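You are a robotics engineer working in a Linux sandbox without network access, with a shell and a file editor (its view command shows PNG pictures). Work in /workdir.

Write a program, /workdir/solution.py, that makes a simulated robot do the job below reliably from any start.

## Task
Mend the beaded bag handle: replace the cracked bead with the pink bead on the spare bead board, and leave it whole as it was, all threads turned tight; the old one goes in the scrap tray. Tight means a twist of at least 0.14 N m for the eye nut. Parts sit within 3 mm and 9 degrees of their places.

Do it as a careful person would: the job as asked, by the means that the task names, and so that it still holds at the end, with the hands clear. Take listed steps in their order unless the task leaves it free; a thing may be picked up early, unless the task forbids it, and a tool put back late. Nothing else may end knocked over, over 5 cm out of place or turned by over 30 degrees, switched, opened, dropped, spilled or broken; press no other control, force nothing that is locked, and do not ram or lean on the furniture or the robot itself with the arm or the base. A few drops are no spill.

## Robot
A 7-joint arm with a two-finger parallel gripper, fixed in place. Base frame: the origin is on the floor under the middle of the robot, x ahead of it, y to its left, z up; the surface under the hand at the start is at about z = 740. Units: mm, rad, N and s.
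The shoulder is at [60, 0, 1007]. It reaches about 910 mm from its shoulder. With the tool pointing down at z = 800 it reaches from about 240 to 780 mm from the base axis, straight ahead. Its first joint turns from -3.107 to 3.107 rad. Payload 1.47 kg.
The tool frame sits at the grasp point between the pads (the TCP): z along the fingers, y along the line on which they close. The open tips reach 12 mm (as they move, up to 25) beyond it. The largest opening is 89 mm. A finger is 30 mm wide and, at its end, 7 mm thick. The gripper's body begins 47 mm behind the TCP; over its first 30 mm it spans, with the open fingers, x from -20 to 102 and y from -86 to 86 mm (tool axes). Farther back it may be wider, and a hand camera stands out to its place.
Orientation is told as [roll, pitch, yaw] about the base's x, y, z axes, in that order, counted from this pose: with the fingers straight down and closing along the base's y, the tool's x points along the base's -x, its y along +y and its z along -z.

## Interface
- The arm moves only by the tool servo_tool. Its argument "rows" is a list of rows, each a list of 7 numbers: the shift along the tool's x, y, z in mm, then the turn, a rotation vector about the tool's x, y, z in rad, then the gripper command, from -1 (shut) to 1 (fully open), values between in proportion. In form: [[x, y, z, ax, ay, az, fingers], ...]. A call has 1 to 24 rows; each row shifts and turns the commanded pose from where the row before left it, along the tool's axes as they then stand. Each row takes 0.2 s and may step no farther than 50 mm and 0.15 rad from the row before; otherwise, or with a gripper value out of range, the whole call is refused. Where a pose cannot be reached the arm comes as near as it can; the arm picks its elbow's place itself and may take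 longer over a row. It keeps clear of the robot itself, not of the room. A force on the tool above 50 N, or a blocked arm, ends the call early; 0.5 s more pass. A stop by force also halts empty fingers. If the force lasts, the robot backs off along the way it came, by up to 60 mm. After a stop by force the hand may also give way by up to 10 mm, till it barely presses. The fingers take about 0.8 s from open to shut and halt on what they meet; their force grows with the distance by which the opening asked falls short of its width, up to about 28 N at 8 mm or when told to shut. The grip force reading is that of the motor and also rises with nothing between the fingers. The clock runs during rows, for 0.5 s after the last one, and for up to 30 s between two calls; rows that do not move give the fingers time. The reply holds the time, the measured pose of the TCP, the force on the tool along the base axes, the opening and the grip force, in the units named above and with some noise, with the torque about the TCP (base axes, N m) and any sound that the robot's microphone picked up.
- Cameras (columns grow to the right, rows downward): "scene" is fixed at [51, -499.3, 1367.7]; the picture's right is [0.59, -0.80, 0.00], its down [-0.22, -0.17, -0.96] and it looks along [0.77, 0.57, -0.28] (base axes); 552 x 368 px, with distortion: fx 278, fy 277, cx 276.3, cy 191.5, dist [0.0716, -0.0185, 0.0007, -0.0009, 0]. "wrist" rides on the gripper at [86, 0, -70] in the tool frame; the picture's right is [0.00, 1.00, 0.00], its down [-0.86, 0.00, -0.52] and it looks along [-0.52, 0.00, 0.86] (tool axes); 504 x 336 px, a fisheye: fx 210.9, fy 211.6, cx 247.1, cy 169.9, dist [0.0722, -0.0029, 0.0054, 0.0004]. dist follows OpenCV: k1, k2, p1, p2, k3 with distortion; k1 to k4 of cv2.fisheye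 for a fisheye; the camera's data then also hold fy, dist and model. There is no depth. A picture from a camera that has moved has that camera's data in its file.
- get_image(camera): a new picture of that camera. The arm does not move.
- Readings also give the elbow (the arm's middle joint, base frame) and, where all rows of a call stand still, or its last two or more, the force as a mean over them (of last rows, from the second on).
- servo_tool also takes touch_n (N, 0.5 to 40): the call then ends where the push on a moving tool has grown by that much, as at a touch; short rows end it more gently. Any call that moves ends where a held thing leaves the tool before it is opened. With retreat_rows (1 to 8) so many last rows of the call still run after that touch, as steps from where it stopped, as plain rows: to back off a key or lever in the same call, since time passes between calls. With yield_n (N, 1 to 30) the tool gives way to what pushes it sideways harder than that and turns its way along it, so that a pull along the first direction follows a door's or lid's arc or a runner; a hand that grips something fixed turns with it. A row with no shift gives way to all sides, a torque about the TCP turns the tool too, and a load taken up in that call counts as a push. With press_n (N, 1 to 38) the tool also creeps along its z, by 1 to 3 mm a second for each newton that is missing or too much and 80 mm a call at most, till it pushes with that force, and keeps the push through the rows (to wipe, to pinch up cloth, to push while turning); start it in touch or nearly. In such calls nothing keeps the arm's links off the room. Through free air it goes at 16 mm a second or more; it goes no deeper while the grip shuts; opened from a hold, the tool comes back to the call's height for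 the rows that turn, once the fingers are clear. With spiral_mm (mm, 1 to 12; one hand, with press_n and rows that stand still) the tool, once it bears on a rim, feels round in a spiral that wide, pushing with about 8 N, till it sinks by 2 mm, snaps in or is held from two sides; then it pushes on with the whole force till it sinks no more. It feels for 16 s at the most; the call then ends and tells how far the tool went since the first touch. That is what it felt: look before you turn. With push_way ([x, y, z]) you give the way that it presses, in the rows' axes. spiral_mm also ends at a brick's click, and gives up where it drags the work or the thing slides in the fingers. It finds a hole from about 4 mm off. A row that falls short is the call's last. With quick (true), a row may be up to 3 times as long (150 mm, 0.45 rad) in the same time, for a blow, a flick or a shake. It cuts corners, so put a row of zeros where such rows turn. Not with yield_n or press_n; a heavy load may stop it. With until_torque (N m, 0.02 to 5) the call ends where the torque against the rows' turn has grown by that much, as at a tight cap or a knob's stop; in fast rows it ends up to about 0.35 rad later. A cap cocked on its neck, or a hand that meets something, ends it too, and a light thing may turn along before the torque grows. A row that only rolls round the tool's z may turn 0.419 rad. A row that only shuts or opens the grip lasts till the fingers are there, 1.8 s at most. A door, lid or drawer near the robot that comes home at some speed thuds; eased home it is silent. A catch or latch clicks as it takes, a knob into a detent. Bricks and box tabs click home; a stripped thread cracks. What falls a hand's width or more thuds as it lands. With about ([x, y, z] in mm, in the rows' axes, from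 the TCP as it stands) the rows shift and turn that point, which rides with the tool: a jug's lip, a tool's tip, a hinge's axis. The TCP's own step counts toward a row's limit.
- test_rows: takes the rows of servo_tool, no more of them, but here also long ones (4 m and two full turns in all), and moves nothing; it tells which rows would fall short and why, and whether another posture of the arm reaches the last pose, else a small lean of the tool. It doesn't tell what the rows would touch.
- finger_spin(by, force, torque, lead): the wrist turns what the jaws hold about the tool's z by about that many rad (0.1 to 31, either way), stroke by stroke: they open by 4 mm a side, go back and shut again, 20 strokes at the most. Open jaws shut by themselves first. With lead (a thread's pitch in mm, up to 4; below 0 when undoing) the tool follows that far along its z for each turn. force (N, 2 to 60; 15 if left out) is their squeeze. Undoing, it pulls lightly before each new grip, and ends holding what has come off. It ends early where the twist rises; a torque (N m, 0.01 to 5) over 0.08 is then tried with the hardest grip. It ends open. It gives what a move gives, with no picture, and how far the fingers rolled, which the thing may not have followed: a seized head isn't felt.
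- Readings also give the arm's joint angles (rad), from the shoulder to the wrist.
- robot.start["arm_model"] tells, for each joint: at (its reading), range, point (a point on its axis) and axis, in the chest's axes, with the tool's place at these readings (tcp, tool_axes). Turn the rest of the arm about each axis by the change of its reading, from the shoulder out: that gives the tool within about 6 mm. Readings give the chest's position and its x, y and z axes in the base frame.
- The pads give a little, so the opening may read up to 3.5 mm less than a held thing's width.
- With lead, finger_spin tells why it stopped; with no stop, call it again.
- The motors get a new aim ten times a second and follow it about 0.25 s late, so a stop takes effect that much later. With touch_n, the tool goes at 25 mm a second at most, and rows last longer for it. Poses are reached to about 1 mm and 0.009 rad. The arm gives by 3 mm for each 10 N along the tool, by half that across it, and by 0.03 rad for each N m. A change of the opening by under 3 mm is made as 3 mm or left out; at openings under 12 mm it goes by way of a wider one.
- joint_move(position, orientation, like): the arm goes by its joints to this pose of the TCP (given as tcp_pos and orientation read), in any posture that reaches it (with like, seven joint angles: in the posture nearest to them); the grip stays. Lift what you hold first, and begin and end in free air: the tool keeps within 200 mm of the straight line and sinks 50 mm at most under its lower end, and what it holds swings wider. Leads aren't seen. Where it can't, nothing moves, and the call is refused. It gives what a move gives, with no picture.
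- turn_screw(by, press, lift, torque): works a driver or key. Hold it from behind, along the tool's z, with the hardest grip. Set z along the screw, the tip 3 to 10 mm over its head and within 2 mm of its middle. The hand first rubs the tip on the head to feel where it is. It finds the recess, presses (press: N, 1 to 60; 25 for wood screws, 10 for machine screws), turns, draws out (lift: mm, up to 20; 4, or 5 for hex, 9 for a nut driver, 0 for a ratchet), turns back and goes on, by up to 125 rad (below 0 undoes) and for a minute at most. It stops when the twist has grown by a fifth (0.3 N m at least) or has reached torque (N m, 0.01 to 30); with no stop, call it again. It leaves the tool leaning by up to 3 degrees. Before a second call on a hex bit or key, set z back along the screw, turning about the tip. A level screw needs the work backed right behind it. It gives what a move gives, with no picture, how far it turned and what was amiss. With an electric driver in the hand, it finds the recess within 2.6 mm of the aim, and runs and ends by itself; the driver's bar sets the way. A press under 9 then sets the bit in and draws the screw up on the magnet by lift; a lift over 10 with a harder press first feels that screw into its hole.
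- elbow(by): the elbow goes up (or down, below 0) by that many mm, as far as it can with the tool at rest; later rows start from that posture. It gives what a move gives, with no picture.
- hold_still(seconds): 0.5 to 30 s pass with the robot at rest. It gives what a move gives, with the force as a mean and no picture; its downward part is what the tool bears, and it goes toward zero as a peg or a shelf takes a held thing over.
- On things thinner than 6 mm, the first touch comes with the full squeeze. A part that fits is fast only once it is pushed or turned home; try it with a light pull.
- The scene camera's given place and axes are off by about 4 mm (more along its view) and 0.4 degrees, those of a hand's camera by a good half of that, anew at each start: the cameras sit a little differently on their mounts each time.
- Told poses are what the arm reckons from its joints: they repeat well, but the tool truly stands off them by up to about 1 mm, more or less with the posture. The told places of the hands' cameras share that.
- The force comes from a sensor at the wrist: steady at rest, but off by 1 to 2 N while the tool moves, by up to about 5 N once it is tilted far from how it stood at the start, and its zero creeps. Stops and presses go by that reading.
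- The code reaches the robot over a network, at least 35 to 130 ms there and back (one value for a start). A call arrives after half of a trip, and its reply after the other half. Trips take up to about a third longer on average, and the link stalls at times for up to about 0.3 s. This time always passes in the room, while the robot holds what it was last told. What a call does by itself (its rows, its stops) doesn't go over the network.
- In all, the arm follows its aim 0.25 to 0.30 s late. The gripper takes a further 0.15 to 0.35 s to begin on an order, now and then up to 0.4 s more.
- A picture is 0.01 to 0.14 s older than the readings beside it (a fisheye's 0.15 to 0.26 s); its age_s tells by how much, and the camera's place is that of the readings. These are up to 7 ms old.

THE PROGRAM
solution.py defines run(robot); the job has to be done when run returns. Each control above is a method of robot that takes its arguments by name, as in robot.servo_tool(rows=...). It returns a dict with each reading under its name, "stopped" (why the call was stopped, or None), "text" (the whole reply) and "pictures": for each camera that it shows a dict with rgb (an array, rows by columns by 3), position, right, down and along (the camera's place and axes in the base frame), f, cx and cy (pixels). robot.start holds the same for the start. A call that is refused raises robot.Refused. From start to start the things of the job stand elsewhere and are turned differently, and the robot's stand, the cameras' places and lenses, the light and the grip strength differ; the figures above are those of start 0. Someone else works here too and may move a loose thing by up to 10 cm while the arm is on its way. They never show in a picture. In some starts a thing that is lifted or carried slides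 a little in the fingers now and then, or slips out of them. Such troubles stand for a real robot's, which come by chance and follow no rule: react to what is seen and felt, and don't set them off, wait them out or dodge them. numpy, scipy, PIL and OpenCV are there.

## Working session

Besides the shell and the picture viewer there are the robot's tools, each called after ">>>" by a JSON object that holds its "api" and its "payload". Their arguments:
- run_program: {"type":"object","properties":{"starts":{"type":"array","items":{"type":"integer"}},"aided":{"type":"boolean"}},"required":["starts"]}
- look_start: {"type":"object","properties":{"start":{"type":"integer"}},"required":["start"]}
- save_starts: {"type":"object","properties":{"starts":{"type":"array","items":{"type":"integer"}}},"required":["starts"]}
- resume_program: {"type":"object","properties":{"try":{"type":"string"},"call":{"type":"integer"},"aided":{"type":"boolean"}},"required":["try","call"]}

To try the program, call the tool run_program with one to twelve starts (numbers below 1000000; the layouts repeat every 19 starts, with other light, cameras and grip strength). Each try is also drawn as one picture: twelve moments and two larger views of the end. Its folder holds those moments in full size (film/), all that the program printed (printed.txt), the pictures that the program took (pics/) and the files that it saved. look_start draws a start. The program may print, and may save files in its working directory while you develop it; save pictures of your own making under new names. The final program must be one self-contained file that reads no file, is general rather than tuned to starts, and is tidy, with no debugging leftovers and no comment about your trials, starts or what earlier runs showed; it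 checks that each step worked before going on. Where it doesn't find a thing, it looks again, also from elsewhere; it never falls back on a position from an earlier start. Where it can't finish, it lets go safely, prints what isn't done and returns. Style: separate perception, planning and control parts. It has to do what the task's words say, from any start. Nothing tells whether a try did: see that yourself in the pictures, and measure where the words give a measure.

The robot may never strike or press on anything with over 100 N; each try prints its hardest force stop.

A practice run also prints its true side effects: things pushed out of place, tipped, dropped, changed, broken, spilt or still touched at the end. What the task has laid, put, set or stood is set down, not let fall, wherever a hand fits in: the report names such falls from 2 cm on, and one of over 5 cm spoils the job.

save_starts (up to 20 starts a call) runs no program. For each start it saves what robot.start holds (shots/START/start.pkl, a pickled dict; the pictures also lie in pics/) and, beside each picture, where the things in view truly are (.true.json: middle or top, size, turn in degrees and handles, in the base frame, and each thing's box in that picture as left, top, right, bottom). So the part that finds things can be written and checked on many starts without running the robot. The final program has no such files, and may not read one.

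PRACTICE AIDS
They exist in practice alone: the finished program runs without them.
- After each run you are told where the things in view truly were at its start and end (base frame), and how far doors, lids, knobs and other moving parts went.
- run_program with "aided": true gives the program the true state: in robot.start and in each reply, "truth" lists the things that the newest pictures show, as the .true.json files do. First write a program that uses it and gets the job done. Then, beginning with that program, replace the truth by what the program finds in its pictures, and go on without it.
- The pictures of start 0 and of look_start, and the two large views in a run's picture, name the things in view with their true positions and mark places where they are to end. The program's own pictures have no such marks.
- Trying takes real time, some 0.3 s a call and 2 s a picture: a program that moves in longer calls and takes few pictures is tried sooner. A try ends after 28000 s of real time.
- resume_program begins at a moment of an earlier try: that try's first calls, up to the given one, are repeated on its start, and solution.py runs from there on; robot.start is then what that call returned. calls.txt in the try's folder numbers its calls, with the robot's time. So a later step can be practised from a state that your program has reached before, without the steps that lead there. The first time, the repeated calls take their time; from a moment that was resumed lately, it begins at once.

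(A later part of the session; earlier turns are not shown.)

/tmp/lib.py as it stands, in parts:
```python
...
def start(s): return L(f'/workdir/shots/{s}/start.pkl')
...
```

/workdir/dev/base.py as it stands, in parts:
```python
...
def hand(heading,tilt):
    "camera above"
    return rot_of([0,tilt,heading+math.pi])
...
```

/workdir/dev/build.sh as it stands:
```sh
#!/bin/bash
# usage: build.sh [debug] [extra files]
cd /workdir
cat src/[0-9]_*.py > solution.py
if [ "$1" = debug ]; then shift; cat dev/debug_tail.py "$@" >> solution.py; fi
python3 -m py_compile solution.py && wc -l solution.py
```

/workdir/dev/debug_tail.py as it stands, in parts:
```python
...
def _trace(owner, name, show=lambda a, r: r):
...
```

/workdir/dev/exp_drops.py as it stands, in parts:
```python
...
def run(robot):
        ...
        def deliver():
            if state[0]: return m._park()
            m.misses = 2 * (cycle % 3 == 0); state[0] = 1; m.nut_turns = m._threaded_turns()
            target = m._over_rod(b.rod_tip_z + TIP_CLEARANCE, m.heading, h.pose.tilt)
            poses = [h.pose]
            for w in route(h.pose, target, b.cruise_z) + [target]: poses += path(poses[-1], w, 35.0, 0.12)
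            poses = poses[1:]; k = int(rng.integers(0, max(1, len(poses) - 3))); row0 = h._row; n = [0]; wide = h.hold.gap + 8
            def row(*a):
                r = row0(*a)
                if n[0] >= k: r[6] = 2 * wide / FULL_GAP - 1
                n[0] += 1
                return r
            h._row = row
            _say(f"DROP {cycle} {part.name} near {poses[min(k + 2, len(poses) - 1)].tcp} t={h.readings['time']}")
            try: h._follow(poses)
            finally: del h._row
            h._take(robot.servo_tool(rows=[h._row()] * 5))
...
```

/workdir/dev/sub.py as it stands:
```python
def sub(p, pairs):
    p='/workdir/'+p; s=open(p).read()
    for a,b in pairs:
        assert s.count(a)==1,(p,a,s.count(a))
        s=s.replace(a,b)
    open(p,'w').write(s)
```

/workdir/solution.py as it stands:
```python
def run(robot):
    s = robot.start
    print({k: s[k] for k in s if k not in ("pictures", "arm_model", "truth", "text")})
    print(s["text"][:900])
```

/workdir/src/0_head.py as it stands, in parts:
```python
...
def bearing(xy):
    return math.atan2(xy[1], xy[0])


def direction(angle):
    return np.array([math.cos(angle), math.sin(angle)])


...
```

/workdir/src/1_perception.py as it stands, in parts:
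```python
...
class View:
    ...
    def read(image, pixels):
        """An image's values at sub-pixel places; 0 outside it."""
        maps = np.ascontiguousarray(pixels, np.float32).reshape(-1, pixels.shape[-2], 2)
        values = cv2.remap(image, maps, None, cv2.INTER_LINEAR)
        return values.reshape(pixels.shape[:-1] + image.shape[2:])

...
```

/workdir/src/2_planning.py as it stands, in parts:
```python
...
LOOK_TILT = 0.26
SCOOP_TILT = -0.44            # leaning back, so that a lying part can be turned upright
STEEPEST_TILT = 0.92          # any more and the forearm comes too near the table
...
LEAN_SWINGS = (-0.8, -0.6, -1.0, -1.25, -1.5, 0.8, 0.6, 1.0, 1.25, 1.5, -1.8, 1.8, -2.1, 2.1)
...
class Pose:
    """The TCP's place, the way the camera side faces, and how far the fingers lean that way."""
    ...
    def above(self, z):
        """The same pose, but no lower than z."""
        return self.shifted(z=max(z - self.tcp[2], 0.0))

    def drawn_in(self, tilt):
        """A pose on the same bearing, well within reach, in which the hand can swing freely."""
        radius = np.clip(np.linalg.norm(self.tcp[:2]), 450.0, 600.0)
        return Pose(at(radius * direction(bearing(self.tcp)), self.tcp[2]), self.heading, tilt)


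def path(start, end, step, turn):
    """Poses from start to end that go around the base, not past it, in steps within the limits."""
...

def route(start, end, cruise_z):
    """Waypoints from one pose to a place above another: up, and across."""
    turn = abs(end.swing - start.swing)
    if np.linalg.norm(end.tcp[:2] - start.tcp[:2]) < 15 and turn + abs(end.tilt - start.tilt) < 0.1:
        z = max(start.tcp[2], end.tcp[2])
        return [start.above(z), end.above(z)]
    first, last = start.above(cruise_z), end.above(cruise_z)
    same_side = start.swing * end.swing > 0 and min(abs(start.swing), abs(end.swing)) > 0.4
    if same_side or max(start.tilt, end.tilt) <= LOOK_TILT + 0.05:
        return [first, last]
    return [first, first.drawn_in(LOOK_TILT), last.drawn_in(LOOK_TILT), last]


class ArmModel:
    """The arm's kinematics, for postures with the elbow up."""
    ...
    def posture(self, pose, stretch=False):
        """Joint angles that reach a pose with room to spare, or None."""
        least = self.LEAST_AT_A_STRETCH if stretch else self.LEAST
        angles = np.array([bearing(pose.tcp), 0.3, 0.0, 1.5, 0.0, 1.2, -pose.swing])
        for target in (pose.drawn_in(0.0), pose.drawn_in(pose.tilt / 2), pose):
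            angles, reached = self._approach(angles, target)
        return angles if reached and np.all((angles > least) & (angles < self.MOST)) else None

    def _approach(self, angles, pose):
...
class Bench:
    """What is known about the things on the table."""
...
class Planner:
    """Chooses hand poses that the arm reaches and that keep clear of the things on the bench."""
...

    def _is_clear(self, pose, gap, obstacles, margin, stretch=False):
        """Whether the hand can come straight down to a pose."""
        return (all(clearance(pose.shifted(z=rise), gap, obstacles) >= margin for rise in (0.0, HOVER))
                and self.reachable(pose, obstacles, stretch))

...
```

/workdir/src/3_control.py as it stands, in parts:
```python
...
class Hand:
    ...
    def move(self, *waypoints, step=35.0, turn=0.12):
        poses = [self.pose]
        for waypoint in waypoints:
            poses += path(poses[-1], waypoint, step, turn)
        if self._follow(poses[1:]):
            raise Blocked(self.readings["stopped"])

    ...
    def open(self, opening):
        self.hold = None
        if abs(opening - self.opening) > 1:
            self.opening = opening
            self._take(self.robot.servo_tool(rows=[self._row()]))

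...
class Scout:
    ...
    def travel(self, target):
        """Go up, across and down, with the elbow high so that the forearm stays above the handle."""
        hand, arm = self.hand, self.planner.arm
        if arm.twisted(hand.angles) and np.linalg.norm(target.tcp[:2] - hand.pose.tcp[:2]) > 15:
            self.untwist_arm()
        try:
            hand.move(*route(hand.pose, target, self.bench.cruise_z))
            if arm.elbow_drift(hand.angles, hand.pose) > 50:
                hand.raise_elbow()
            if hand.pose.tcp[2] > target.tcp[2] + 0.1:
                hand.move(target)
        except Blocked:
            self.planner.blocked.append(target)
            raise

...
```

```bash
cd /workdir && python3 - <<'E'
import json,glob,numpy as np
for f in sorted(glob.glob('/workdir/runs/028_start323/pics/*_wrist.json')):
    i=int(f.split('/')[-1][:3])
    if 195<i<345:
        d=json.load(open(f))
        print(i,np.round(d['position']),np.round(d['along'],2),np.round(d['right'],2), d.get('time_s'))
E
sed -n 196,216p runs/028_start323/calls.txt | tr '\n' ';'; sed -n 300,345p runs/028_start323/calls.txt | tr '\n' ';'
```

```text
202 [ 648.  250. 1083.] [ 0.25 -0.12 -0.96] [-0.42 -0.91  0.  ] None
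219 [ 754.   95. 1140.] [-0.26  0.09 -0.96] [-0.32 -0.95 -0.  ] None
225 [ 650.  249. 1085.] [ 0.24 -0.12 -0.96] [-0.42 -0.91  0.01] None
244 [759.  94. 932.] [ 0.24 -0.12 -0.96] [-0.46 -0.89  0.  ] None
249 [ 754.   92. 1138.] [-0.26  0.09 -0.96] [-0.32 -0.95 -0.  ] None
256 [733. 230. 928.] [ 0.07  0.26 -0.96] [ 0.97 -0.26 -0.  ] None
259 [741. 226. 927.] [ 0.07  0.26 -0.96] [ 0.96 -0.27 -0.  ] None
264 [740. 227. 883.] [ 0.07  0.26 -0.96] [ 0.96 -0.27 -0.  ] None
275 [ 668.  199. 1139.] [-0.27  0.05 -0.96] [-0.15 -0.99 -0.  ] None
281 [726. 207. 928.] [ 0.13  0.24 -0.96] [ 0.88 -0.47 -0.  ] None
304 [550. 112. 928.] [ 0.23 -0.15 -0.96] [-0.56 -0.83 -0.  ] None
310 [545. 116. 883.] [ 0.25 -0.1  -0.96] [-0.38 -0.92 -0.  ] None
320 [ 537.  119. 1139.] [-0.27  0.07 -0.96] [-0.23 -0.97 -0.  ] None
326 [523. 104. 928.] [ 0.22 -0.15 -0.96] [-0.57 -0.82  0.  ] None
196 376.9 s servo_tool;197 379.2 s servo_tool;198 380.5 s servo_tool;199 382.0 s servo_tool;200 383.5 s servo_tool;201 389.0 s servo_tool;202 391.0 s servo_tool;203 392.8 s servo_tool;204 393.9 s hold_still;205 394.1 s get_image;206 396.1 s servo_tool;207 397.5 s servo_tool;208 399.5 s servo_tool;209 400.6 s hold_still;210 400.8 s get_image;211 402.3 s servo_tool;212 403.7 s servo_tool;213 409.1 s servo_tool;214 410.8 s servo_tool;215 411.9 s hold_still;216 412.0 s get_image;300 556.0 s hold_still;301 556.1 s get_image;302 557.4 s servo_tool;303 559.0 s servo_tool;304 561.5 s servo_tool;305 562.6 s hold_still;306 562.7 s get_image;307 564.0 s servo_tool;308 565.7 s servo_tool;309 568.8 s servo_tool;310 569.7 s servo_tool;311 570.8 s hold_still;312 570.9 s get_image;313 571.8 s servo_tool;314 576.1 s servo_tool;315 581.1 s servo_tool;316 583.4 s servo_tool;317 584.7 s servo_tool;318 586.9 s servo_tool;319 587.8 s servo_tool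;320 589.1 s servo_tool;321 591.8 s servo_tool;322 594.2 s servo_tool;323 595.4 s hold_still;324 595.5 s get_image;325 597.6 s servo_tool;326 598.9 s servo_tool;327 601.4 s servo_tool;328 602.5 s hold_still;329 602.6 s get_image;330 603.9 s servo_tool;331 605.6 s servo_tool;332 609.2 s servo_tool;333 610.0 s servo_tool;334 611.1 s hold_still;335 611.3 s get_image;336 612.1 s servo_tool;337 616.4 s servo_tool;338 620.5 s servo_tool;339 622.8 s servo_tool;340 624.0 s servo_tool;341 626.1 s servo_tool;342 627.0 s servo_tool;343 628.5 s servo_tool;344 630.8 s servo_tool;345 632.6 s servo_tool;
```

>>> {"api": "resume_program", "payload": {"try": "028_start323", "call": 247}}

```text
start 323: the program ran to its end; ended at 466 s after 0 calls; force stops 0; side effects: handle bead1 is still touched; picture: runs/032_start323/film.png
truly, at the start (base frame, mm): teal bead middle [650.0, 250.0, 789.0], turned -90.0 degrees; pink bead middle [742.0, 227.0, 752.0], turned 34.0 degrees; cream bead middle [650.0, 250.0, 848.0], turned -90.0 degrees; pink bead middle [650.0, 250.0, 885.0], turned -90.0 degrees; teal bead middle [650.0, 250.0, 907.0], turned -90.0 degrees; eye nut middle [650.0, 250.0, 935.0], turned -90.0 degrees; cracked bead middle [650.0, 250.0, 811.0], turned -90.0 degrees; scrap tray top [758.0, 93.0, 744.0], turned -176.0 degrees; blue bead middle [660.0, -40.0, 762.0], turned -90.0 degrees
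truly, at the end (base frame, mm): teal bead middle [650.0, 250.0, 789.0], turned -89.0 degrees; pink bead middle [727.0, 205.0, 797.0], turned -12.0 degrees; spacer bead middle [647.0, 531.0, 748.0], turned -71.0 degrees; cream bead middle [703.0, 476.0, 760.0], turned -77.0 degrees; pink bead middle [702.0, 422.0, 756.0], turned -79.0 degrees; teal bead middle [647.0, 423.0, 754.0], turned -76.0 degrees; eye nut middle [550.0, 214.0, 758.0], turned 155.0 degrees; cracked bead middle [760.0, 93.0, 756.0], turned 10.0 degrees; scrap tray top [758.0, 93.0, 744.0], turned -176.0 degrees; handle rod middle [650.0, 250.0, 839.0], turned -90.0 degrees; scrap tray middle [758.0, 93.0, 752.0], turned -176.0 degrees; red bead middle [660.0, 80.0, 764.0], turned -90.0 degrees; spare bead board middle [660.0, 20.0, 751.0], turned -90.0 degrees; blue bead middle [660.0, -40.0, 762.0], turned -90.0 degrees; leaflet middle [967.0, 307.0, 873.0], turned -92.0 degrees; bead tray middle [690.0, 490.0, 746.0], turned -90.0 degrees
{'stopped': None, 'time': 466.0, 'tcp_pos': [725.3, 195.5, 813.8], 'orientation': [0.005, -0.44, 1.36], 'contact_force': [0.1, -0.2, -1.0], 'wrist_torque': [0.06, 0.01, 0.02], 'finger_gap': 26.9, 'finger_force': 27.6, 'joint angles': [0.173, 0.833, 0.012, 1.339, 0.531, 0.869, 1.635], 'elbow': [307.9, 44.0, 1165.1], "joints allow a turn about the tool's z of": [1.571, -5.411], 'chest position': [0.0, 0.1, 1006.9], 'chest axes': [[1.0, 0.0, 0.0], [0.0, 1.0, 0.0], [0.0, 0.0, 1.0]]}
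time: 466.0
tcp_pos: [725.3, 195.5, 813.8]
orientation: [0.005, -0.44, 1.36]
contact_force: [0.1, -0.2, -1.0]
wrist_torque: [0.06, 0.01, 0.02]
finger_gap: 26.9
finger_force: 27.6
joint angles: [0.173, 0.833, 0.012, 1.339, 0.531, 0.869, 1.635]
elbow: [307.9, 44.0, 1165.1]
joints allow a turn about the tool's z of: [1.571, -5.411]
chest position: [0.0, 0.1, 1006.9]
chest axes: [[1.0, 0.0, 0.0], [0.0, 1.0, 0.0], [0.0, 0.0, 1.0]]
```

>>> {"api": "resume_program", "payload": {"try": "028_start323", "call": 248}}

```text
start 323: the program ran to its end; ended at 468 s after 0 calls; force stops 0; side effects: handle bead1 is still touched; picture: runs/033_start323/film.png
truly, at the start (base frame, mm): teal bead middle [650.0, 250.0, 789.0], turned -90.0 degrees; pink bead middle [742.0, 227.0, 752.0], turned 34.0 degrees; cream bead middle [650.0, 250.0, 848.0], turned -90.0 degrees; pink bead middle [650.0, 250.0, 885.0], turned -90.0 degrees; teal bead middle [650.0, 250.0, 907.0], turned -90.0 degrees; eye nut middle [650.0, 250.0, 935.0], turned -90.0 degrees; cracked bead middle [650.0, 250.0, 811.0], turned -90.0 degrees; scrap tray top [758.0, 93.0, 744.0], turned -176.0 degrees; blue bead middle [660.0, -40.0, 762.0], turned -90.0 degrees
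truly, at the end (base frame, mm): teal bead middle [650.0, 250.0, 789.0], turned -89.0 degrees; pink bead middle [729.0, 240.0, 969.0], turned 30.0 degrees; cream bead middle [703.0, 476.0, 760.0], turned -77.0 degrees; spacer bead middle [646.0, 476.0, 748.0], turned -74.0 degrees; pink bead middle [702.0, 422.0, 756.0], turned -79.0 degrees; teal bead middle [647.0, 423.0, 754.0], turned -76.0 degrees; eye nut middle [550.0, 214.0, 758.0], turned 155.0 degrees; cracked bead middle [760.0, 93.0, 756.0], turned 10.0 degrees; scrap tray top [758.0, 93.0, 744.0], turned -176.0 degrees; handle rod middle [650.0, 250.0, 839.0], turned -90.0 degrees; red bead middle [660.0, 80.0, 764.0], turned -90.0 degrees; scrap tray middle [758.0, 93.0, 752.0], turned -176.0 degrees; leaflet middle [967.0, 307.0, 873.0], turned -92.0 degrees; spare bead board middle [660.0, 20.0, 751.0], turned -90.0 degrees; bead tray middle [690.0, 490.0, 746.0], turned -90.0 degrees; blue bead middle [660.0, -40.0, 762.0], turned -90.0 degrees
{'stopped': None, 'time': 468.4, 'tcp_pos': [728.7, 234.1, 988.1], 'orientation': [-0.007, -0.274, 1.587], 'contact_force': [0.3, 0.3, -1.1], 'wrist_torque': [-0.03, 0.05, 0.02], 'finger_gap': 26.9, 'finger_force': 27.6, 'joint angles': [0.248, 1.087, -0.023, 0.347, 0.286, 1.635, 1.822], 'elbow': [334.9, 68.0, 1097.1], 'out of reach, approached as far as the arm can': 'row 8 (row 8: the arm is stretched; short by 12.0 mm and 0.087 rad)', "joints allow a turn about the tool's z of": [1.222, -4.887], 'chest position': [0.0, 0.1, 1006.9], 'chest axes': [[1.0, 0.0001, 0.0], [-0.0001, 1.0, 0.0], [0.0, 0.0, 1.0]]}
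time: 468.4
tcp_pos: [728.7, 234.1, 988.1]
orientation: [-0.007, -0.274, 1.587]
contact_force: [0.3, 0.3, -1.1]
wrist_torque: [-0.03, 0.05, 0.02]
finger_gap: 26.9
finger_force: 27.6
joint angles: [0.248, 1.087, -0.023, 0.347, 0.286, 1.635, 1.822]
elbow: [334.9, 68.0, 1097.1]
out of reach, approached as far as the arm can: row 8 (row 8: the arm is stretched; short by 12.0 mm and 0.087 rad)
joints allow a turn about the tool's z of: [1.222, -4.887]
chest position: [0.0, 0.1, 1006.9]
chest axes: [[1.0, 0.0001, 0.0], [-0.0001, 1.0, 0.0], [0.0, 0.0, 1.0]]
```

>>> {"api": "resume_program", "payload": {"try": "028_start323", "call": 249}}

```text
start 323: the program ran to its end; ended at 470 s after 0 calls; force stops 0; side effects: handle bead1 is still touched; picture: runs/034_start323/film.png
truly, at the start (base frame, mm): teal bead middle [650.0, 250.0, 789.0], turned -90.0 degrees; pink bead middle [742.0, 227.0, 752.0], turned 34.0 degrees; cream bead middle [650.0, 250.0, 848.0], turned -90.0 degrees; pink bead middle [650.0, 250.0, 885.0], turned -90.0 degrees; teal bead middle [650.0, 250.0, 907.0], turned -90.0 degrees; eye nut middle [650.0, 250.0, 935.0], turned -90.0 degrees; cracked bead middle [650.0, 250.0, 811.0], turned -90.0 degrees; scrap tray top [758.0, 93.0, 744.0], turned -176.0 degrees; blue bead middle [660.0, -40.0, 762.0], turned -90.0 degrees
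truly, at the end (base frame, mm): teal bead middle [650.0, 250.0, 789.0], turned -89.0 degrees; pink bead middle [726.0, 240.0, 968.0], turned 29.0 degrees; cream bead middle [703.0, 476.0, 760.0], turned -77.0 degrees; spacer bead middle [646.0, 476.0, 748.0], turned -74.0 degrees; pink bead middle [702.0, 422.0, 756.0], turned -79.0 degrees; teal bead middle [647.0, 423.0, 754.0], turned -76.0 degrees; eye nut middle [550.0, 214.0, 758.0], turned 155.0 degrees; cracked bead middle [760.0, 93.0, 756.0], turned 10.0 degrees; scrap tray top [758.0, 93.0, 744.0], turned -176.0 degrees; handle rod middle [650.0, 250.0, 839.0], turned -90.0 degrees; red bead middle [660.0, 80.0, 764.0], turned -90.0 degrees; scrap tray middle [758.0, 93.0, 752.0], turned -176.0 degrees; leaflet middle [967.0, 307.0, 873.0], turned -92.0 degrees; spare bead board middle [660.0, 20.0, 751.0], turned -90.0 degrees; bead tray middle [690.0, 490.0, 746.0], turned -90.0 degrees; blue bead middle [660.0, -40.0, 762.0], turned -90.0 degrees
{'stopped': None, 'time': 469.6, 'tcp_pos': [726.5, 233.8, 986.4], 'orientation': [0.004, -0.276, 1.585], 'contact_force': [0.2, 0.1, -0.6], 'wrist_torque': [0.0, 0.02, 0.0], 'finger_gap': 26.9, 'finger_force': 27.6, 'joint angles': [0.229, 1.018, 0.058, 0.482, 0.218, 1.58, 1.824], 'elbow': [328.9, 66.0, 1117.1], 'out of reach, approached as far as the arm can': 'row 2 (row 2: the arm is stretched; short by 19.0 mm and 0.122 rad)', "joints allow a turn about the tool's z of": [1.222, -5.061], 'chest position': [0.0, 0.1, 1006.9], 'chest axes': [[1.0, 0.0, 0.0], [0.0, 1.0, 0.0], [0.0, 0.0, 1.0]]}
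time: 469.6
tcp_pos: [726.5, 233.8, 986.4]
orientation: [0.004, -0.276, 1.585]
contact_force: [0.2, 0.1, -0.6]
wrist_torque: [0.0, 0.02, 0.0]
finger_gap: 26.9
finger_force: 27.6
joint angles: [0.229, 1.018, 0.058, 0.482, 0.218, 1.58, 1.824]
elbow: [328.9, 66.0, 1117.1]
out of reach, approached as far as the arm can: row 2 (row 2: the arm is stretched; short by 19.0 mm and 0.122 rad)
joints allow a turn about the tool's z of: [1.222, -5.061]
chest position: [0.0, 0.1, 1006.9]
chest axes: [[1.0, 0.0, 0.0], [0.0, 1.0, 0.0], [0.0, 0.0, 1.0]]
```

```bash
cd /workdir && mkdir -p dev/v4 && cp src/*.py dev/v4/ && python3 - <<'E'
exec(open('dev/sub.py').read())
sub('src/2_planning.py',[('''def route(start, end, cruise_z):
    """Waypoints from one pose to a place above another: up, and across."""
    turn = abs(end.swing - start.swing)
    if np.linalg.norm(end.tcp[:2] - start.tcp[:2]) < 15 and turn + abs(end.tilt - start.tilt) < 0.1:
        z = max(start.tcp[2], end.tcp[2])
        return [start.above(z), end.above(z)]
    first, last = start.above(cruise_z), end.above(cruise_z)
    same_side = start.swing * end.swing > 0 and min(abs(start.swing), abs(end.swing)) > 0.4
    if same_side or max(start.tilt, end.tilt) <= LOOK_TILT + 0.05:
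        return [first, last]
    return [first, first.drawn_in(LOOK_TILT), last.drawn_in(LOOK_TILT), last]


''',''),
('''    def _is_clear(self, pose, gap, obstacles, margin, stretch=False):
''','''    def route(self, start, end):
        """Waypoints from one pose to a place above another: up, and across, drawing the hand in if need be."""
        turn = abs(end.swing - start.swing)
        if np.linalg.norm(end.tcp[:2] - start.tcp[:2]) < 15 and turn + abs(end.tilt - start.tilt) < 0.1:
            z = max(start.tcp[2], end.tcp[2])
            return [start.above(z), end.above(z)]
        first, last = start.above(self.bench.cruise_z), end.above(self.bench.cruise_z)
        same_side = start.swing * end.swing > 0 and min(abs(start.swing), abs(end.swing)) > 0.4
        if ((same_side or max(start.tilt, end.tilt) <= LOOK_TILT + 0.05)
                and all(self.arm.posture(pose, stretch=True) is not None for pose in path(first, last, 90.0, 0.3))):
            return [first, last]
        return [first, first.drawn_in(LOOK_TILT), last.drawn_in(LOOK_TILT), last]

    def _is_clear(self, pose, gap, obstacles, margin, stretch=False):
''')])
sub('src/3_control.py',[('hand.move(*route(hand.pose, target, self.bench.cruise_z))','hand.move(*self.planner.route(hand.pose, target))')])
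sub('dev/exp_drops.py',[('route(h.pose, target, b.cruise_z)','m.planner.route(h.pose, target)')])
E
dev/build.sh; cat /tmp/lib.py
cat > /tmp/rt.py <<'E'
exec(open('/tmp/lib.py').read())
import pickle,time
s=pickle.load(open('/workdir/shots/0/start.pkl','rb'))
b=Bench(); b.on_rod=b.on_rod[:1]; P=Planner(s,b); arm=P.arm
rng=np.random.default_rng(0)
def rnd():
    while True:
        r=rng.uniform(400,860); be=rng.uniform(-0.2,0.7)
        k=rng.integers(4)
        tilt=[SCOOP_TILT,LEAN,0.0,STEEPEST_TILT][k]
        sw=rng.choice(LEAN_SWINGS) if tilt>0.3 else rng.uniform(-2.4,2.4)
        p=Pose(at(r*direction(be),800.),be+sw,tilt)
        if arm.posture(p,True) is not None and arm.posture(p.above(b.cruise_z),True) is not None: return p
def reach(p):
    ang=np.array([bearing(p.tcp),0.3,0,1.5,0,1.2,-p.swing])
    for t in (p.drawn_in(0.0),p.drawn_in(p.tilt/2),p): ang,ok=arm._approach(ang,t)
    return ok and ang[3]>0.38
def bad(ws):
    poses=[ws[0]]
    for w in ws[1:]: poses+=path(poses[-1],w,35,0.12)
    return not all(reach(p) for p in poses)
n=old=new=chg=0; T=0
for i in range(500):
    a,c=rnd(),rnd()
    first,last=a.above(b.cruise_z),c.above(b.cruise_z)
    same=a.swing*c.swing>0 and min(abs(a.swing),abs(c.swing))>0.4
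    o=[first,last] if same or max(a.tilt,c.tilt)<=LOOK_TILT+0.05 else [first,first.drawn_in(LOOK_TILT),last.drawn_in(LOOK_TILT),last]
    t=time.time(); w=P.route(a,c); T+=time.time()-t
    n+=1; ob=bad(o); nb=bad(w); old+=ob; new+=nb; chg+=len(o)!=len(w)
    if nb: print('still',len(w),[ (round(np.linalg.norm(p.tcp[:2])),round(p.swing,2),round(p.tilt,2)) for p in (a,c)])
print(n,'old bad',old,'new bad',new,'changed',chg,'ms',T/n*1e3)
E
python3 /tmp/rt.py
```

```text
1873 solution.py
import pickle,time,glob,json
exec(''.join(open(f).read() for f in sorted(glob.glob('/workdir/src/[0-9]_*.py'))))
np.set_printoptions(precision=1,suppress=True,linewidth=220)
def L(f): return pickle.load(open(f,'rb'))
def start(s): return L(f'/workdir/shots/{s}/start.pkl')
def cam0(s):
    d=start(s); return Camera.as_told(d['pictures']['wrist'],d)
500 old bad 1 new bad 0 changed 1 ms 4.699181079864502
```

```bash
cd /workdir && cat > /tmp/rt2.py <<'E'
exec(open('/tmp/lib.py').read())
s=start(0); b=Bench(); b.on_rod=b.on_rod[:1]; P=Planner(s,b); arm=P.arm
a=Pose(np.array([725.3,195.5,813.8]),1.36-math.pi,-0.44); c=Pose(np.array([535.2,119.3,830]),2.744-math.pi,0.92)
w=P.route(a,c); print(len(w))
poses=[a]
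for x in w: poses+=path(poses[-1],x,35,0.12)
print([None if (q:=arm.posture(p,True)) is None else round(q[3],2) for p in poses])
poses=path(w[0],w[-1],35,0.12)
print([None if (q:=arm.posture(p,True)) is None else round(q[3],2) for p in poses])
E
python3 /tmp/rt2.py
cat >> dev/debug_tail.py <<'E'
def _route_note(a, r):
    s, e = a[1], a[2]
    plain = (s.swing * e.swing > 0 and min(abs(s.swing), abs(e.swing)) > 0.4) or max(s.tilt, e.tilt) <= LOOK_TILT + 0.05
    return f"DETOUR {s.tcp} {s.swing:.2f} {s.tilt:.2f} -> {e.tcp} {e.swing:.2f} {e.tilt:.2f}" if plain and len(r) == 4 else None
_trace(Planner, "route", _route_note)
E
dev/build.sh debug dev/exp_drops.py
```

```text
2
[np.float64(1.34), np.float64(1.33), np.float64(1.31), np.float64(1.28), np.float64(1.24), np.float64(1.19), np.float64(1.12), np.float64(1.08), np.float64(1.06), np.float64(1.07), np.float64(1.11), np.float64(1.17), np.float64(1.25), np.float64(1.35), np.float64(1.45), np.float64(1.57), np.float64(1.68), np.float64(1.8), np.float64(1.92), np.float64(2.04), np.float64(2.15), np.float64(2.26), np.float64(2.37), np.float64(2.46)]
[np.float64(1.08), np.float64(1.06), np.float64(1.07), np.float64(1.11), np.float64(1.17), np.float64(1.25), np.float64(1.35), np.float64(1.45), np.float64(1.57), np.float64(1.68), np.float64(1.8), np.float64(1.92), np.float64(2.04), np.float64(2.15), np.float64(2.26), np.float64(2.37), np.float64(2.46)]
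2002 solution.py
```

>>> {"api": "run_program", "payload": {"starts": [361,362,364,367,370,373], "aided": true}}

```text
start 361: the program ran to its end; ended at 1768 s after 1025 calls; force stops 0; side effects: none; picture: runs/035_start361/film.png
truly, at the start (base frame, mm): teal bead middle [650.0, 250.0, 789.0], turned -90.0 degrees; pink bead middle [742.0, 227.0, 752.0], turned 34.0 degrees; cream bead middle [650.0, 250.0, 848.0], turned -90.0 degrees; spacer bead middle [650.0, 250.0, 868.0], turned -90.0 degrees; pink bead middle [650.0, 250.0, 885.0], turned -90.0 degrees; teal bead middle [650.0, 250.0, 907.0], turned -90.0 degrees; eye nut middle [650.0, 250.0, 935.0], turned -90.0 degrees; cracked bead middle [650.0, 250.0, 811.0], turned -90.0 degrees; scrap tray top [758.0, 93.0, 744.0], turned -176.0 degrees
truly, at the end (base frame, mm): teal bead middle [650.0, 251.0, 789.0], turned -89.0 degrees; pink bead middle [742.0, 227.0, 752.0], turned 34.0 degrees; spacer bead middle [650.0, 532.0, 748.0], turned -175.0 degrees; cream bead middle [705.0, 476.0, 760.0], turned -72.0 degrees; spacer bead middle [650.0, 476.0, 748.0], turned 48.0 degrees; pink bead middle [704.0, 422.0, 756.0], turned -149.0 degrees; eye nut middle [554.0, 210.0, 758.0], turned 155.0 degrees; cracked bead middle [650.0, 251.0, 811.0], turned -89.0 degrees; scrap tray top [758.0, 93.0, 744.0], turned -176.0 degrees; bead tray middle [690.0, 490.0, 746.0], turned -90.0 degrees; handle rod middle [650.0, 251.0, 839.0], turned -90.0 degrees; leaflet middle [967.0, 307.0, 873.0], turned -92.0 degrees; scrap tray middle [758.0, 93.0, 752.0], turned -176.0 degrees; red bead middle [660.0, 80.0, 764.0], turned -90.0 degrees
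good 9 bad 0

start 362: the program ran to its end; ended at 1607 s after 987 calls; force stops 0; side effects: none; picture: runs/035_start362/film.png
truly, at the start (base frame, mm): teal bead middle [600.0, 200.0, 789.0], turned -90.0 degrees; pink bead middle [559.0, 129.0, 752.0], turned -136.0 degrees; cream bead middle [600.0, 200.0, 848.0], turned -90.0 degrees; pink bead middle [600.0, 200.0, 885.0], turned -90.0 degrees; teal bead middle [600.0, 200.0, 907.0], turned -90.0 degrees; eye nut middle [600.0, 200.0, 935.0], turned -90.0 degrees; cracked bead middle [600.0, 200.0, 811.0], turned -90.0 degrees; scrap tray top [708.0, 59.0, 744.0], turned 98.0 degrees; red bead middle [610.0, 30.0, 764.0], turned -90.0 degrees
truly, at the end (base frame, mm): teal bead middle [600.0, 200.0, 789.0], turned -89.0 degrees; pink bead middle [559.0, 129.0, 752.0], turned -136.0 degrees; spacer bead middle [597.0, 467.0, 748.0], turned -42.0 degrees; cream bead middle [640.0, 440.0, 759.0], turned -179.0 degrees; spacer bead middle [384.0, 495.0, 744.0], turned -102.0 degrees; pink bead middle [680.0, 373.0, 756.0], turned -90.0 degrees; teal bead middle [598.0, 411.0, 754.0], turned -80.0 degrees; eye nut middle [598.0, 358.0, 762.0], turned 165.0 degrees; cracked bead middle [600.0, 200.0, 811.0], turned -89.0 degrees; scrap tray top [708.0, 59.0, 744.0], turned 98.0 degrees; bead tray middle [640.0, 440.0, 746.0], turned -90.0 degrees; handle rod middle [600.0, 200.0, 839.0], turned -90.0 degrees; leaflet middle [931.0, 263.0, 873.0], turned -84.0 degrees; scrap tray middle [708.0, 59.0, 752.0], turned 98.0 degrees
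good 7 bad 2

start 364: the program ran to its end; ended at 1961 s after 1144 calls; force stops 0; side effects: none; picture: runs/035_start364/film.png
truly, at the start (base frame, mm): teal bead middle [600.0, 250.0, 789.0], turned -90.0 degrees; pink bead middle [676.0, 36.0, 752.0], turned 110.0 degrees; cream bead middle [600.0, 250.0, 848.0], turned -90.0 degrees; pink bead middle [600.0, 250.0, 885.0], turned -90.0 degrees; teal bead middle [600.0, 250.0, 907.0], turned -90.0 degrees; eye nut middle [600.0, 250.0, 935.0], turned -90.0 degrees; cracked bead middle [600.0, 250.0, 811.0], turned -90.0 degrees; scrap tray top [705.0, 142.0, 744.0], turned 104.0 degrees; blue bead middle [610.0, -40.0, 762.0], turned -90.0 degrees
truly, at the end (base frame, mm): teal bead middle [600.0, 251.0, 789.0], turned -90.0 degrees; pink bead middle [676.0, 36.0, 752.0], turned 110.0 degrees; spacer bead middle [601.0, 423.0, 748.0], turned 39.0 degrees; cream bead middle [657.0, 479.0, 760.0], turned 145.0 degrees; spacer bead middle [601.0, 478.0, 748.0], turned -86.0 degrees; pink bead middle [663.0, 418.0, 756.0], turned 90.0 degrees; teal bead middle [600.0, 531.0, 754.0], turned -53.0 degrees; eye nut middle [499.0, 232.0, 758.0], turned 159.0 degrees; cracked bead middle [600.0, 251.0, 811.0], turned -90.0 degrees; scrap tray top [705.0, 143.0, 744.0], turned 104.0 degrees; handle rod middle [600.0, 250.0, 839.0], turned -91.0 degrees; red bead middle [610.0, 80.0, 764.0], turned -90.0 degrees; scrap tray middle [705.0, 143.0, 752.0], turned 104.0 degrees; spare bead board middle [610.0, 20.0, 751.0], turned -90.0 degrees; bead tray middle [640.0, 490.0, 746.0], turned -90.0 degrees; leaflet middle [939.0, 310.0, 873.0], turned -90.0 degrees
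good 9 bad 0

start 367: the program ran to its end; ended at 1566 s after 923 calls; force stops 0; side effects: none; picture: runs/035_start367/film.png
truly, at the start (base frame, mm): pink bead middle [756.0, 108.0, 752.0], turned -136.0 degrees; cream bead middle [650.0, 200.0, 848.0], turned -90.0 degrees; pink bead middle [650.0, 200.0, 885.0], turned -90.0 degrees; teal bead middle [650.0, 200.0, 907.0], turned -90.0 degrees; eye nut middle [650.0, 200.0, 935.0], turned -90.0 degrees; cracked bead middle [650.0, 200.0, 811.0], turned -90.0 degrees; scrap tray top [770.0, -30.0, 744.0], turned -90.0 degrees; red bead middle [660.0, 30.0, 764.0], turned -90.0 degrees; blue bead middle [660.0, -90.0, 762.0], turned -90.0 degrees
truly, at the end (base frame, mm): teal bead middle [650.0, 200.0, 789.0], turned -90.0 degrees; pink bead middle [756.0, 108.0, 752.0], turned -136.0 degrees; spacer bead middle [678.0, 424.0, 748.0], turned -32.0 degrees; cream bead middle [664.0, 370.0, 760.0], turned -94.0 degrees; spacer bead middle [707.0, 466.0, 748.0], turned -74.0 degrees; pink bead middle [735.0, 370.0, 756.0], turned -57.0 degrees; eye nut middle [532.0, 160.0, 758.0], turned 151.0 degrees; cracked bead middle [650.0, 200.0, 811.0], turned -90.0 degrees; scrap tray top [770.0, -30.0, 744.0], turned -90.0 degrees; bead tray middle [690.0, 442.0, 746.0], turned -90.0 degrees; handle rod middle [650.0, 200.0, 839.0], turned -90.0 degrees; leaflet middle [958.0, 218.0, 873.0], turned -82.0 degrees; red bead middle [660.0, 30.0, 764.0], turned -90.0 degrees
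good 9 bad 0

start 370: the program ran to its end; ended at 1906 s after 1127 calls; force stops 0; side effects: none; picture: runs/035_start370/film.png
truly, at the start (base frame, mm): teal bead middle [550.0, 300.0, 789.0], turned -90.0 degrees; pink bead middle [485.0, 344.0, 752.0], turned 8.0 degrees; cream bead middle [550.0, 300.0, 848.0], turned -90.0 degrees; pink bead middle [550.0, 300.0, 885.0], turned -90.0 degrees; teal bead middle [550.0, 300.0, 907.0], turned -90.0 degrees; eye nut middle [550.0, 300.0, 935.0], turned -90.0 degrees; cracked bead middle [550.0, 300.0, 811.0], turned -90.0 degrees; scrap tray top [670.0, 70.0, 744.0], turned -90.0 degrees; red bead middle [560.0, 130.0, 764.0], turned -90.0 degrees
truly, at the end (base frame, mm): teal bead middle [550.0, 300.0, 789.0], turned -89.0 degrees; pink bead middle [487.0, 352.0, 752.0], turned 8.0 degrees; spacer bead middle [631.0, 571.0, 748.0], turned -62.0 degrees; cream bead middle [602.0, 529.0, 760.0], turned 103.0 degrees; spacer bead middle [545.0, 612.0, 748.0], turned 17.0 degrees; pink bead middle [629.0, 548.0, 756.0], turned 14.0 degrees; teal bead middle [421.0, 416.0, 750.0], turned -6.0 degrees; eye nut middle [541.0, 491.0, 755.0], turned 172.0 degrees; cracked bead middle [550.0, 300.0, 811.0], turned -89.0 degrees; scrap tray top [670.0, 70.0, 744.0], turned -90.0 degrees; bead tray middle [590.0, 540.0, 746.0], turned -90.0 degrees; handle rod middle [550.0, 300.0, 839.0], turned -89.0 degrees; leaflet middle [879.0, 416.0, 873.0], turned -86.0 degrees
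good 9 bad 0

start 373: the program ran to its end; ended at 1934 s after 1221 calls; force stops 0; side effects: none; picture: runs/035_start373/film.png
truly, at the start (base frame, mm): teal bead middle [550.0, 100.0, 789.0], turned -90.0 degrees; pink bead middle [491.0, -10.0, 752.0], turned -42.0 degrees; cream bead middle [550.0, 100.0, 848.0], turned -90.0 degrees; pink bead middle [550.0, 100.0, 885.0], turned -90.0 degrees; teal bead middle [550.0, 100.0, 907.0], turned -90.0 degrees; eye nut middle [550.0, 100.0, 935.0], turned -90.0 degrees; cracked bead middle [550.0, 100.0, 811.0], turned -90.0 degrees; scrap tray top [670.0, -130.0, 744.0], turned -90.0 degrees; bead tray middle [590.0, 340.0, 746.0], turned -90.0 degrees; red bead middle [560.0, -70.0, 764.0], turned -90.0 degrees
truly, at the end (base frame, mm): teal bead middle [550.0, 100.0, 789.0], turned -89.0 degrees; pink bead middle [491.0, -10.0, 752.0], turned -42.0 degrees; spacer bead middle [602.0, 383.0, 748.0], turned -113.0 degrees; cream bead middle [548.0, 369.0, 760.0], turned -78.0 degrees; spacer bead middle [605.0, 328.0, 748.0], turned 96.0 degrees; pink bead middle [632.0, 273.0, 756.0], turned -34.0 degrees; teal bead middle [548.0, 314.0, 754.0], turned -30.0 degrees; eye nut middle [547.0, 259.0, 762.0], turned 159.0 degrees; cracked bead middle [550.0, 100.0, 811.0], turned -89.0 degrees; scrap tray top [670.0, -130.0, 744.0], turned -90.0 degrees; bead tray middle [591.0, 341.0, 746.0], turned -90.0 degrees; handle rod middle [550.0, 100.0, 839.0], turned -89.0 degrees; leaflet middle [825.0, 261.0, 873.0], turned -87.0 degrees; red bead middle [560.0, -70.0, 764.0], turned -90.0 degrees; spare bead board middle [560.0, -130.0, 751.0], turned -90.0 degrees; scrap tray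 middle [670.0, -130.0, 752.0], turned -90.0 degrees
good 9 bad 0
```

```bash
cd /workdir && sed -i 's/c=Pose(np.array(\[535.2,119.3,830\]),2.744-math.pi,0.92)/c=Pose(np.array([690.,524,830]),0.05,0.92)/' /tmp/rt2.py && python3 /tmp/rt2.py | sed 's/np.float64//g'; for r in runs/035_*; do echo == $r; grep -E "SHORT|DETOUR|FAILED|STOP" $r/log.txt | cut -c1-330; done; cat dev/cyc.py
```

```text
4
[(1.34), (1.33), (1.31), (1.28), (1.24), (1.19), (1.12), (1.21), (1.29), (1.35), (1.41), (1.46), (1.51), (1.54), (1.56), (1.59), (1.62), (1.65), (1.67), (1.7), (1.73), (1.75), (1.78), (1.8), (1.82), (1.84), (1.86), (1.88), (1.89), (1.82), (1.75), (1.67), (1.57), (1.46), (1.33), (1.17), (0.97)]
[(0.93), (0.65), None, None, None, None, None, None, None, None, None, None, None, None, None, None, None, (0.72), (0.88), (0.97)]
== runs/035_start361
  _take STOP None thud
  _take STOP None thud
  _take STOP None thud
  _take STOP None thud
  _take STOP None thud
  _take STOP None thud, thud
  _take STOP None thud
== runs/035_start362
  _take STOP None thud
  _take STOP None thud
CYCLE 1 cream bead FAILED GiveUp('the spacer bead was not found') 
  _take STOP None thud
  _take STOP None thud
  _take STOP None thud
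CYCLE 6 spacer bead FAILED GiveUp('the spacer bead was not found') 
  _take STOP None thud
  _take STOP None thud
== runs/035_start364
  _take STOP None thud
  _take STOP None thud
  SHORT from [505.8 178.8 785.3] sw 0.00 ti -0.00 to [535.8 178.8 785.3] sw 0.02 ti -0.00 at [535.6 178.9 779.6] sw 0.02 ti -0.00 q [ 0.5  0.4 -0.2  2.1  0.1  0.6 -0.1] :: 'time: 700.0\ntcp_pos: [535.6, 178.9, 779.6]\norientation: [0.0, -0.001, -2.801]\ncontact_force: [-0.2, -0.1, 0.2]\nwrist_torque: [0.0, -0.03, -0.01]\nfinger_
  _take STOP None thud
  _take STOP None thud
  route DETOUR [655.9 479.1 830.6] 2.55 -0.44 -> [561.4 150.5 826.3] -0.80 -0.44
  _take STOP None thud
  _take STOP None thud
  SHORT from [626.9 458.7 780.8] sw 0.04 ti 0.41 to [626.9 458.7 825.8] sw 0.04 ti 0.41 at [625.9 457.1 820.7] sw 0.04 ti 0.40 q [ 0.6  0.8  0.   1.5 -0.1  0.5  0.1] :: 'time: 1651.1\ntcp_pos: [625.9, 457.1, 820.7]\norientation: [0.0, 0.4, -2.473]\ncontact_force: [-0.7, -0.3, -1.1]\nwrist_torque: [0.04, -0.11, -0.01]\nfinger_gap
  _take STOP None thud
  route DETOUR [675.1 502.1 822.7] -0.81 0.82 -> [674.2 489.8 820.1] -2.86 -0.44
  route DETOUR [674.2 489.8 820.1] -2.86 -0.44 -> [645.7 480.2 823.9] -0.81 0.92
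  route DETOUR [674.5 489.2 988.8] -2.86 -0.44 -> [ 551.1  434.7 1050. ] -0.49 0.26
  _take STOP None thud
== runs/035_start367
  _take STOP None thud
  _take STOP None thud
  _take STOP None thud
  route DETOUR [727.9 373.7 822.5] -1.01 0.82 -> [716.7 416.5 820.4] -2.85 -0.44
  route DETOUR [716.7 416.5 820.4] -2.85 -0.44 -> [680.9 400.4 824.6] -0.81 0.92
  _take STOP None thud
  _take STOP None thud
  _take STOP None thud
  _take STOP None thud
  _take STOP None thud
  route DETOUR [657.7 373.4 823. ] -1.01 0.82 -> [660.  356.3 820.4] -2.38 -0.44
  route DETOUR [660.  356.3 820.4] -2.38 -0.44 -> [652.5 373.4 823.6] -0.81 0.92
  _take STOP None thud
== runs/035_start370
  _take STOP None thud
  _take STOP None thud
  _take STOP None thud
  route DETOUR [567.4 569.9 822.8] -0.81 0.82 -> [569.7 557.3 820.2] -2.76 -0.44
  route DETOUR [571.2 558.3 988.9] -2.77 -0.45 -> [567.7 568.7 822.8] -0.61 0.82
  _take STOP None thud
  _take STOP None thud
  _take STOP None thud
  _take STOP None thud
  _take STOP None thud
  _take STOP None thud
  route DETOUR [539.4 610.4 818.5] -0.81 0.82 -> [563.2 582.5 820.2] -2.52 -0.44
  route DETOUR [563.2 582.5 820.2] -2.52 -0.44 -> [591.3 529.7 823.6] -0.81 0.92
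== runs/035_start373
  _take STOP None thud
  SHORT from [651.2 437.1 797.7] sw -0.00 ti 0.40 to [630.  415.9 797.7] sw 0.01 ti 0.40 at [630.4 415.4 786.7] sw 0.01 ti 0.41 q [ 0.6  0.8  0.1  1.6 -0.2  0.4  0.2] :: 'time: 402.2\ntcp_pos: [630.4, 415.4, 786.7]\norientation: [0.009, 0.408, -2.548]\ncontact_force: [-0.1, -0.7, 4.1]\nwrist_torque: [-0.01, 0.04, 0.02]\nfinger_g
  route DETOUR [597.7 414.5 820.9] -1.26 0.82 -> [603.3 401.7 819.8] -2.37 -0.44
  _take STOP None thud
  _take STOP None thud
  _take STOP None thud
  _take STOP None thud
  _take STOP None thud
  SHORT from [526.1 193.3 782.2] sw -0.00 ti 0.00 to [497.1 185.5 782.2] sw -0.01 ti 0.00 at [498.6 185.6 777.1] sw -0.01 ti 0.01 q [ 0.3  0.3  0.1  2.2 -0.1  0.6  0.1] :: 'time: 1360.4\ntcp_pos: [498.6, 185.6, 777.1]\norientation: [-0.002, 0.005, -2.792]\ncontact_force: [1.3, 0.3, 3.2]\nwrist_torque: [-0.1, 0.0, -0.02]\nfinger_
  _take STOP None thud
  _take STOP None thud
  _take STOP None thud
import sys,re
run,cyc=sys.argv[1],int(sys.argv[2]); mx=int(sys.argv[3]) if len(sys.argv)>3 else 60
L=open(f'runs/{run}/log.txt').read().split('\n')
end=[i for i,l in enumerate(L) if l.startswith(f'CYCLE {cyc} ')][0]
st=[i for i,l in enumerate(L[:end]) if l.startswith(f'DROP {cyc} ')]
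st=st[0] if st else max([0]+[i for i,l in enumerate(L[:end]) if l.startswith('CYCLE')])
out=[l.replace('look_from/_look2','')[:200] for l in L[st:end+1] if 'raised' not in l and ('fit_any' not in l or len(sys.argv)>4)]
print('\n'.join(out[:mx])); 
if len(out)>mx: print('...',len(out)-mx,'more;',out[-1])
```

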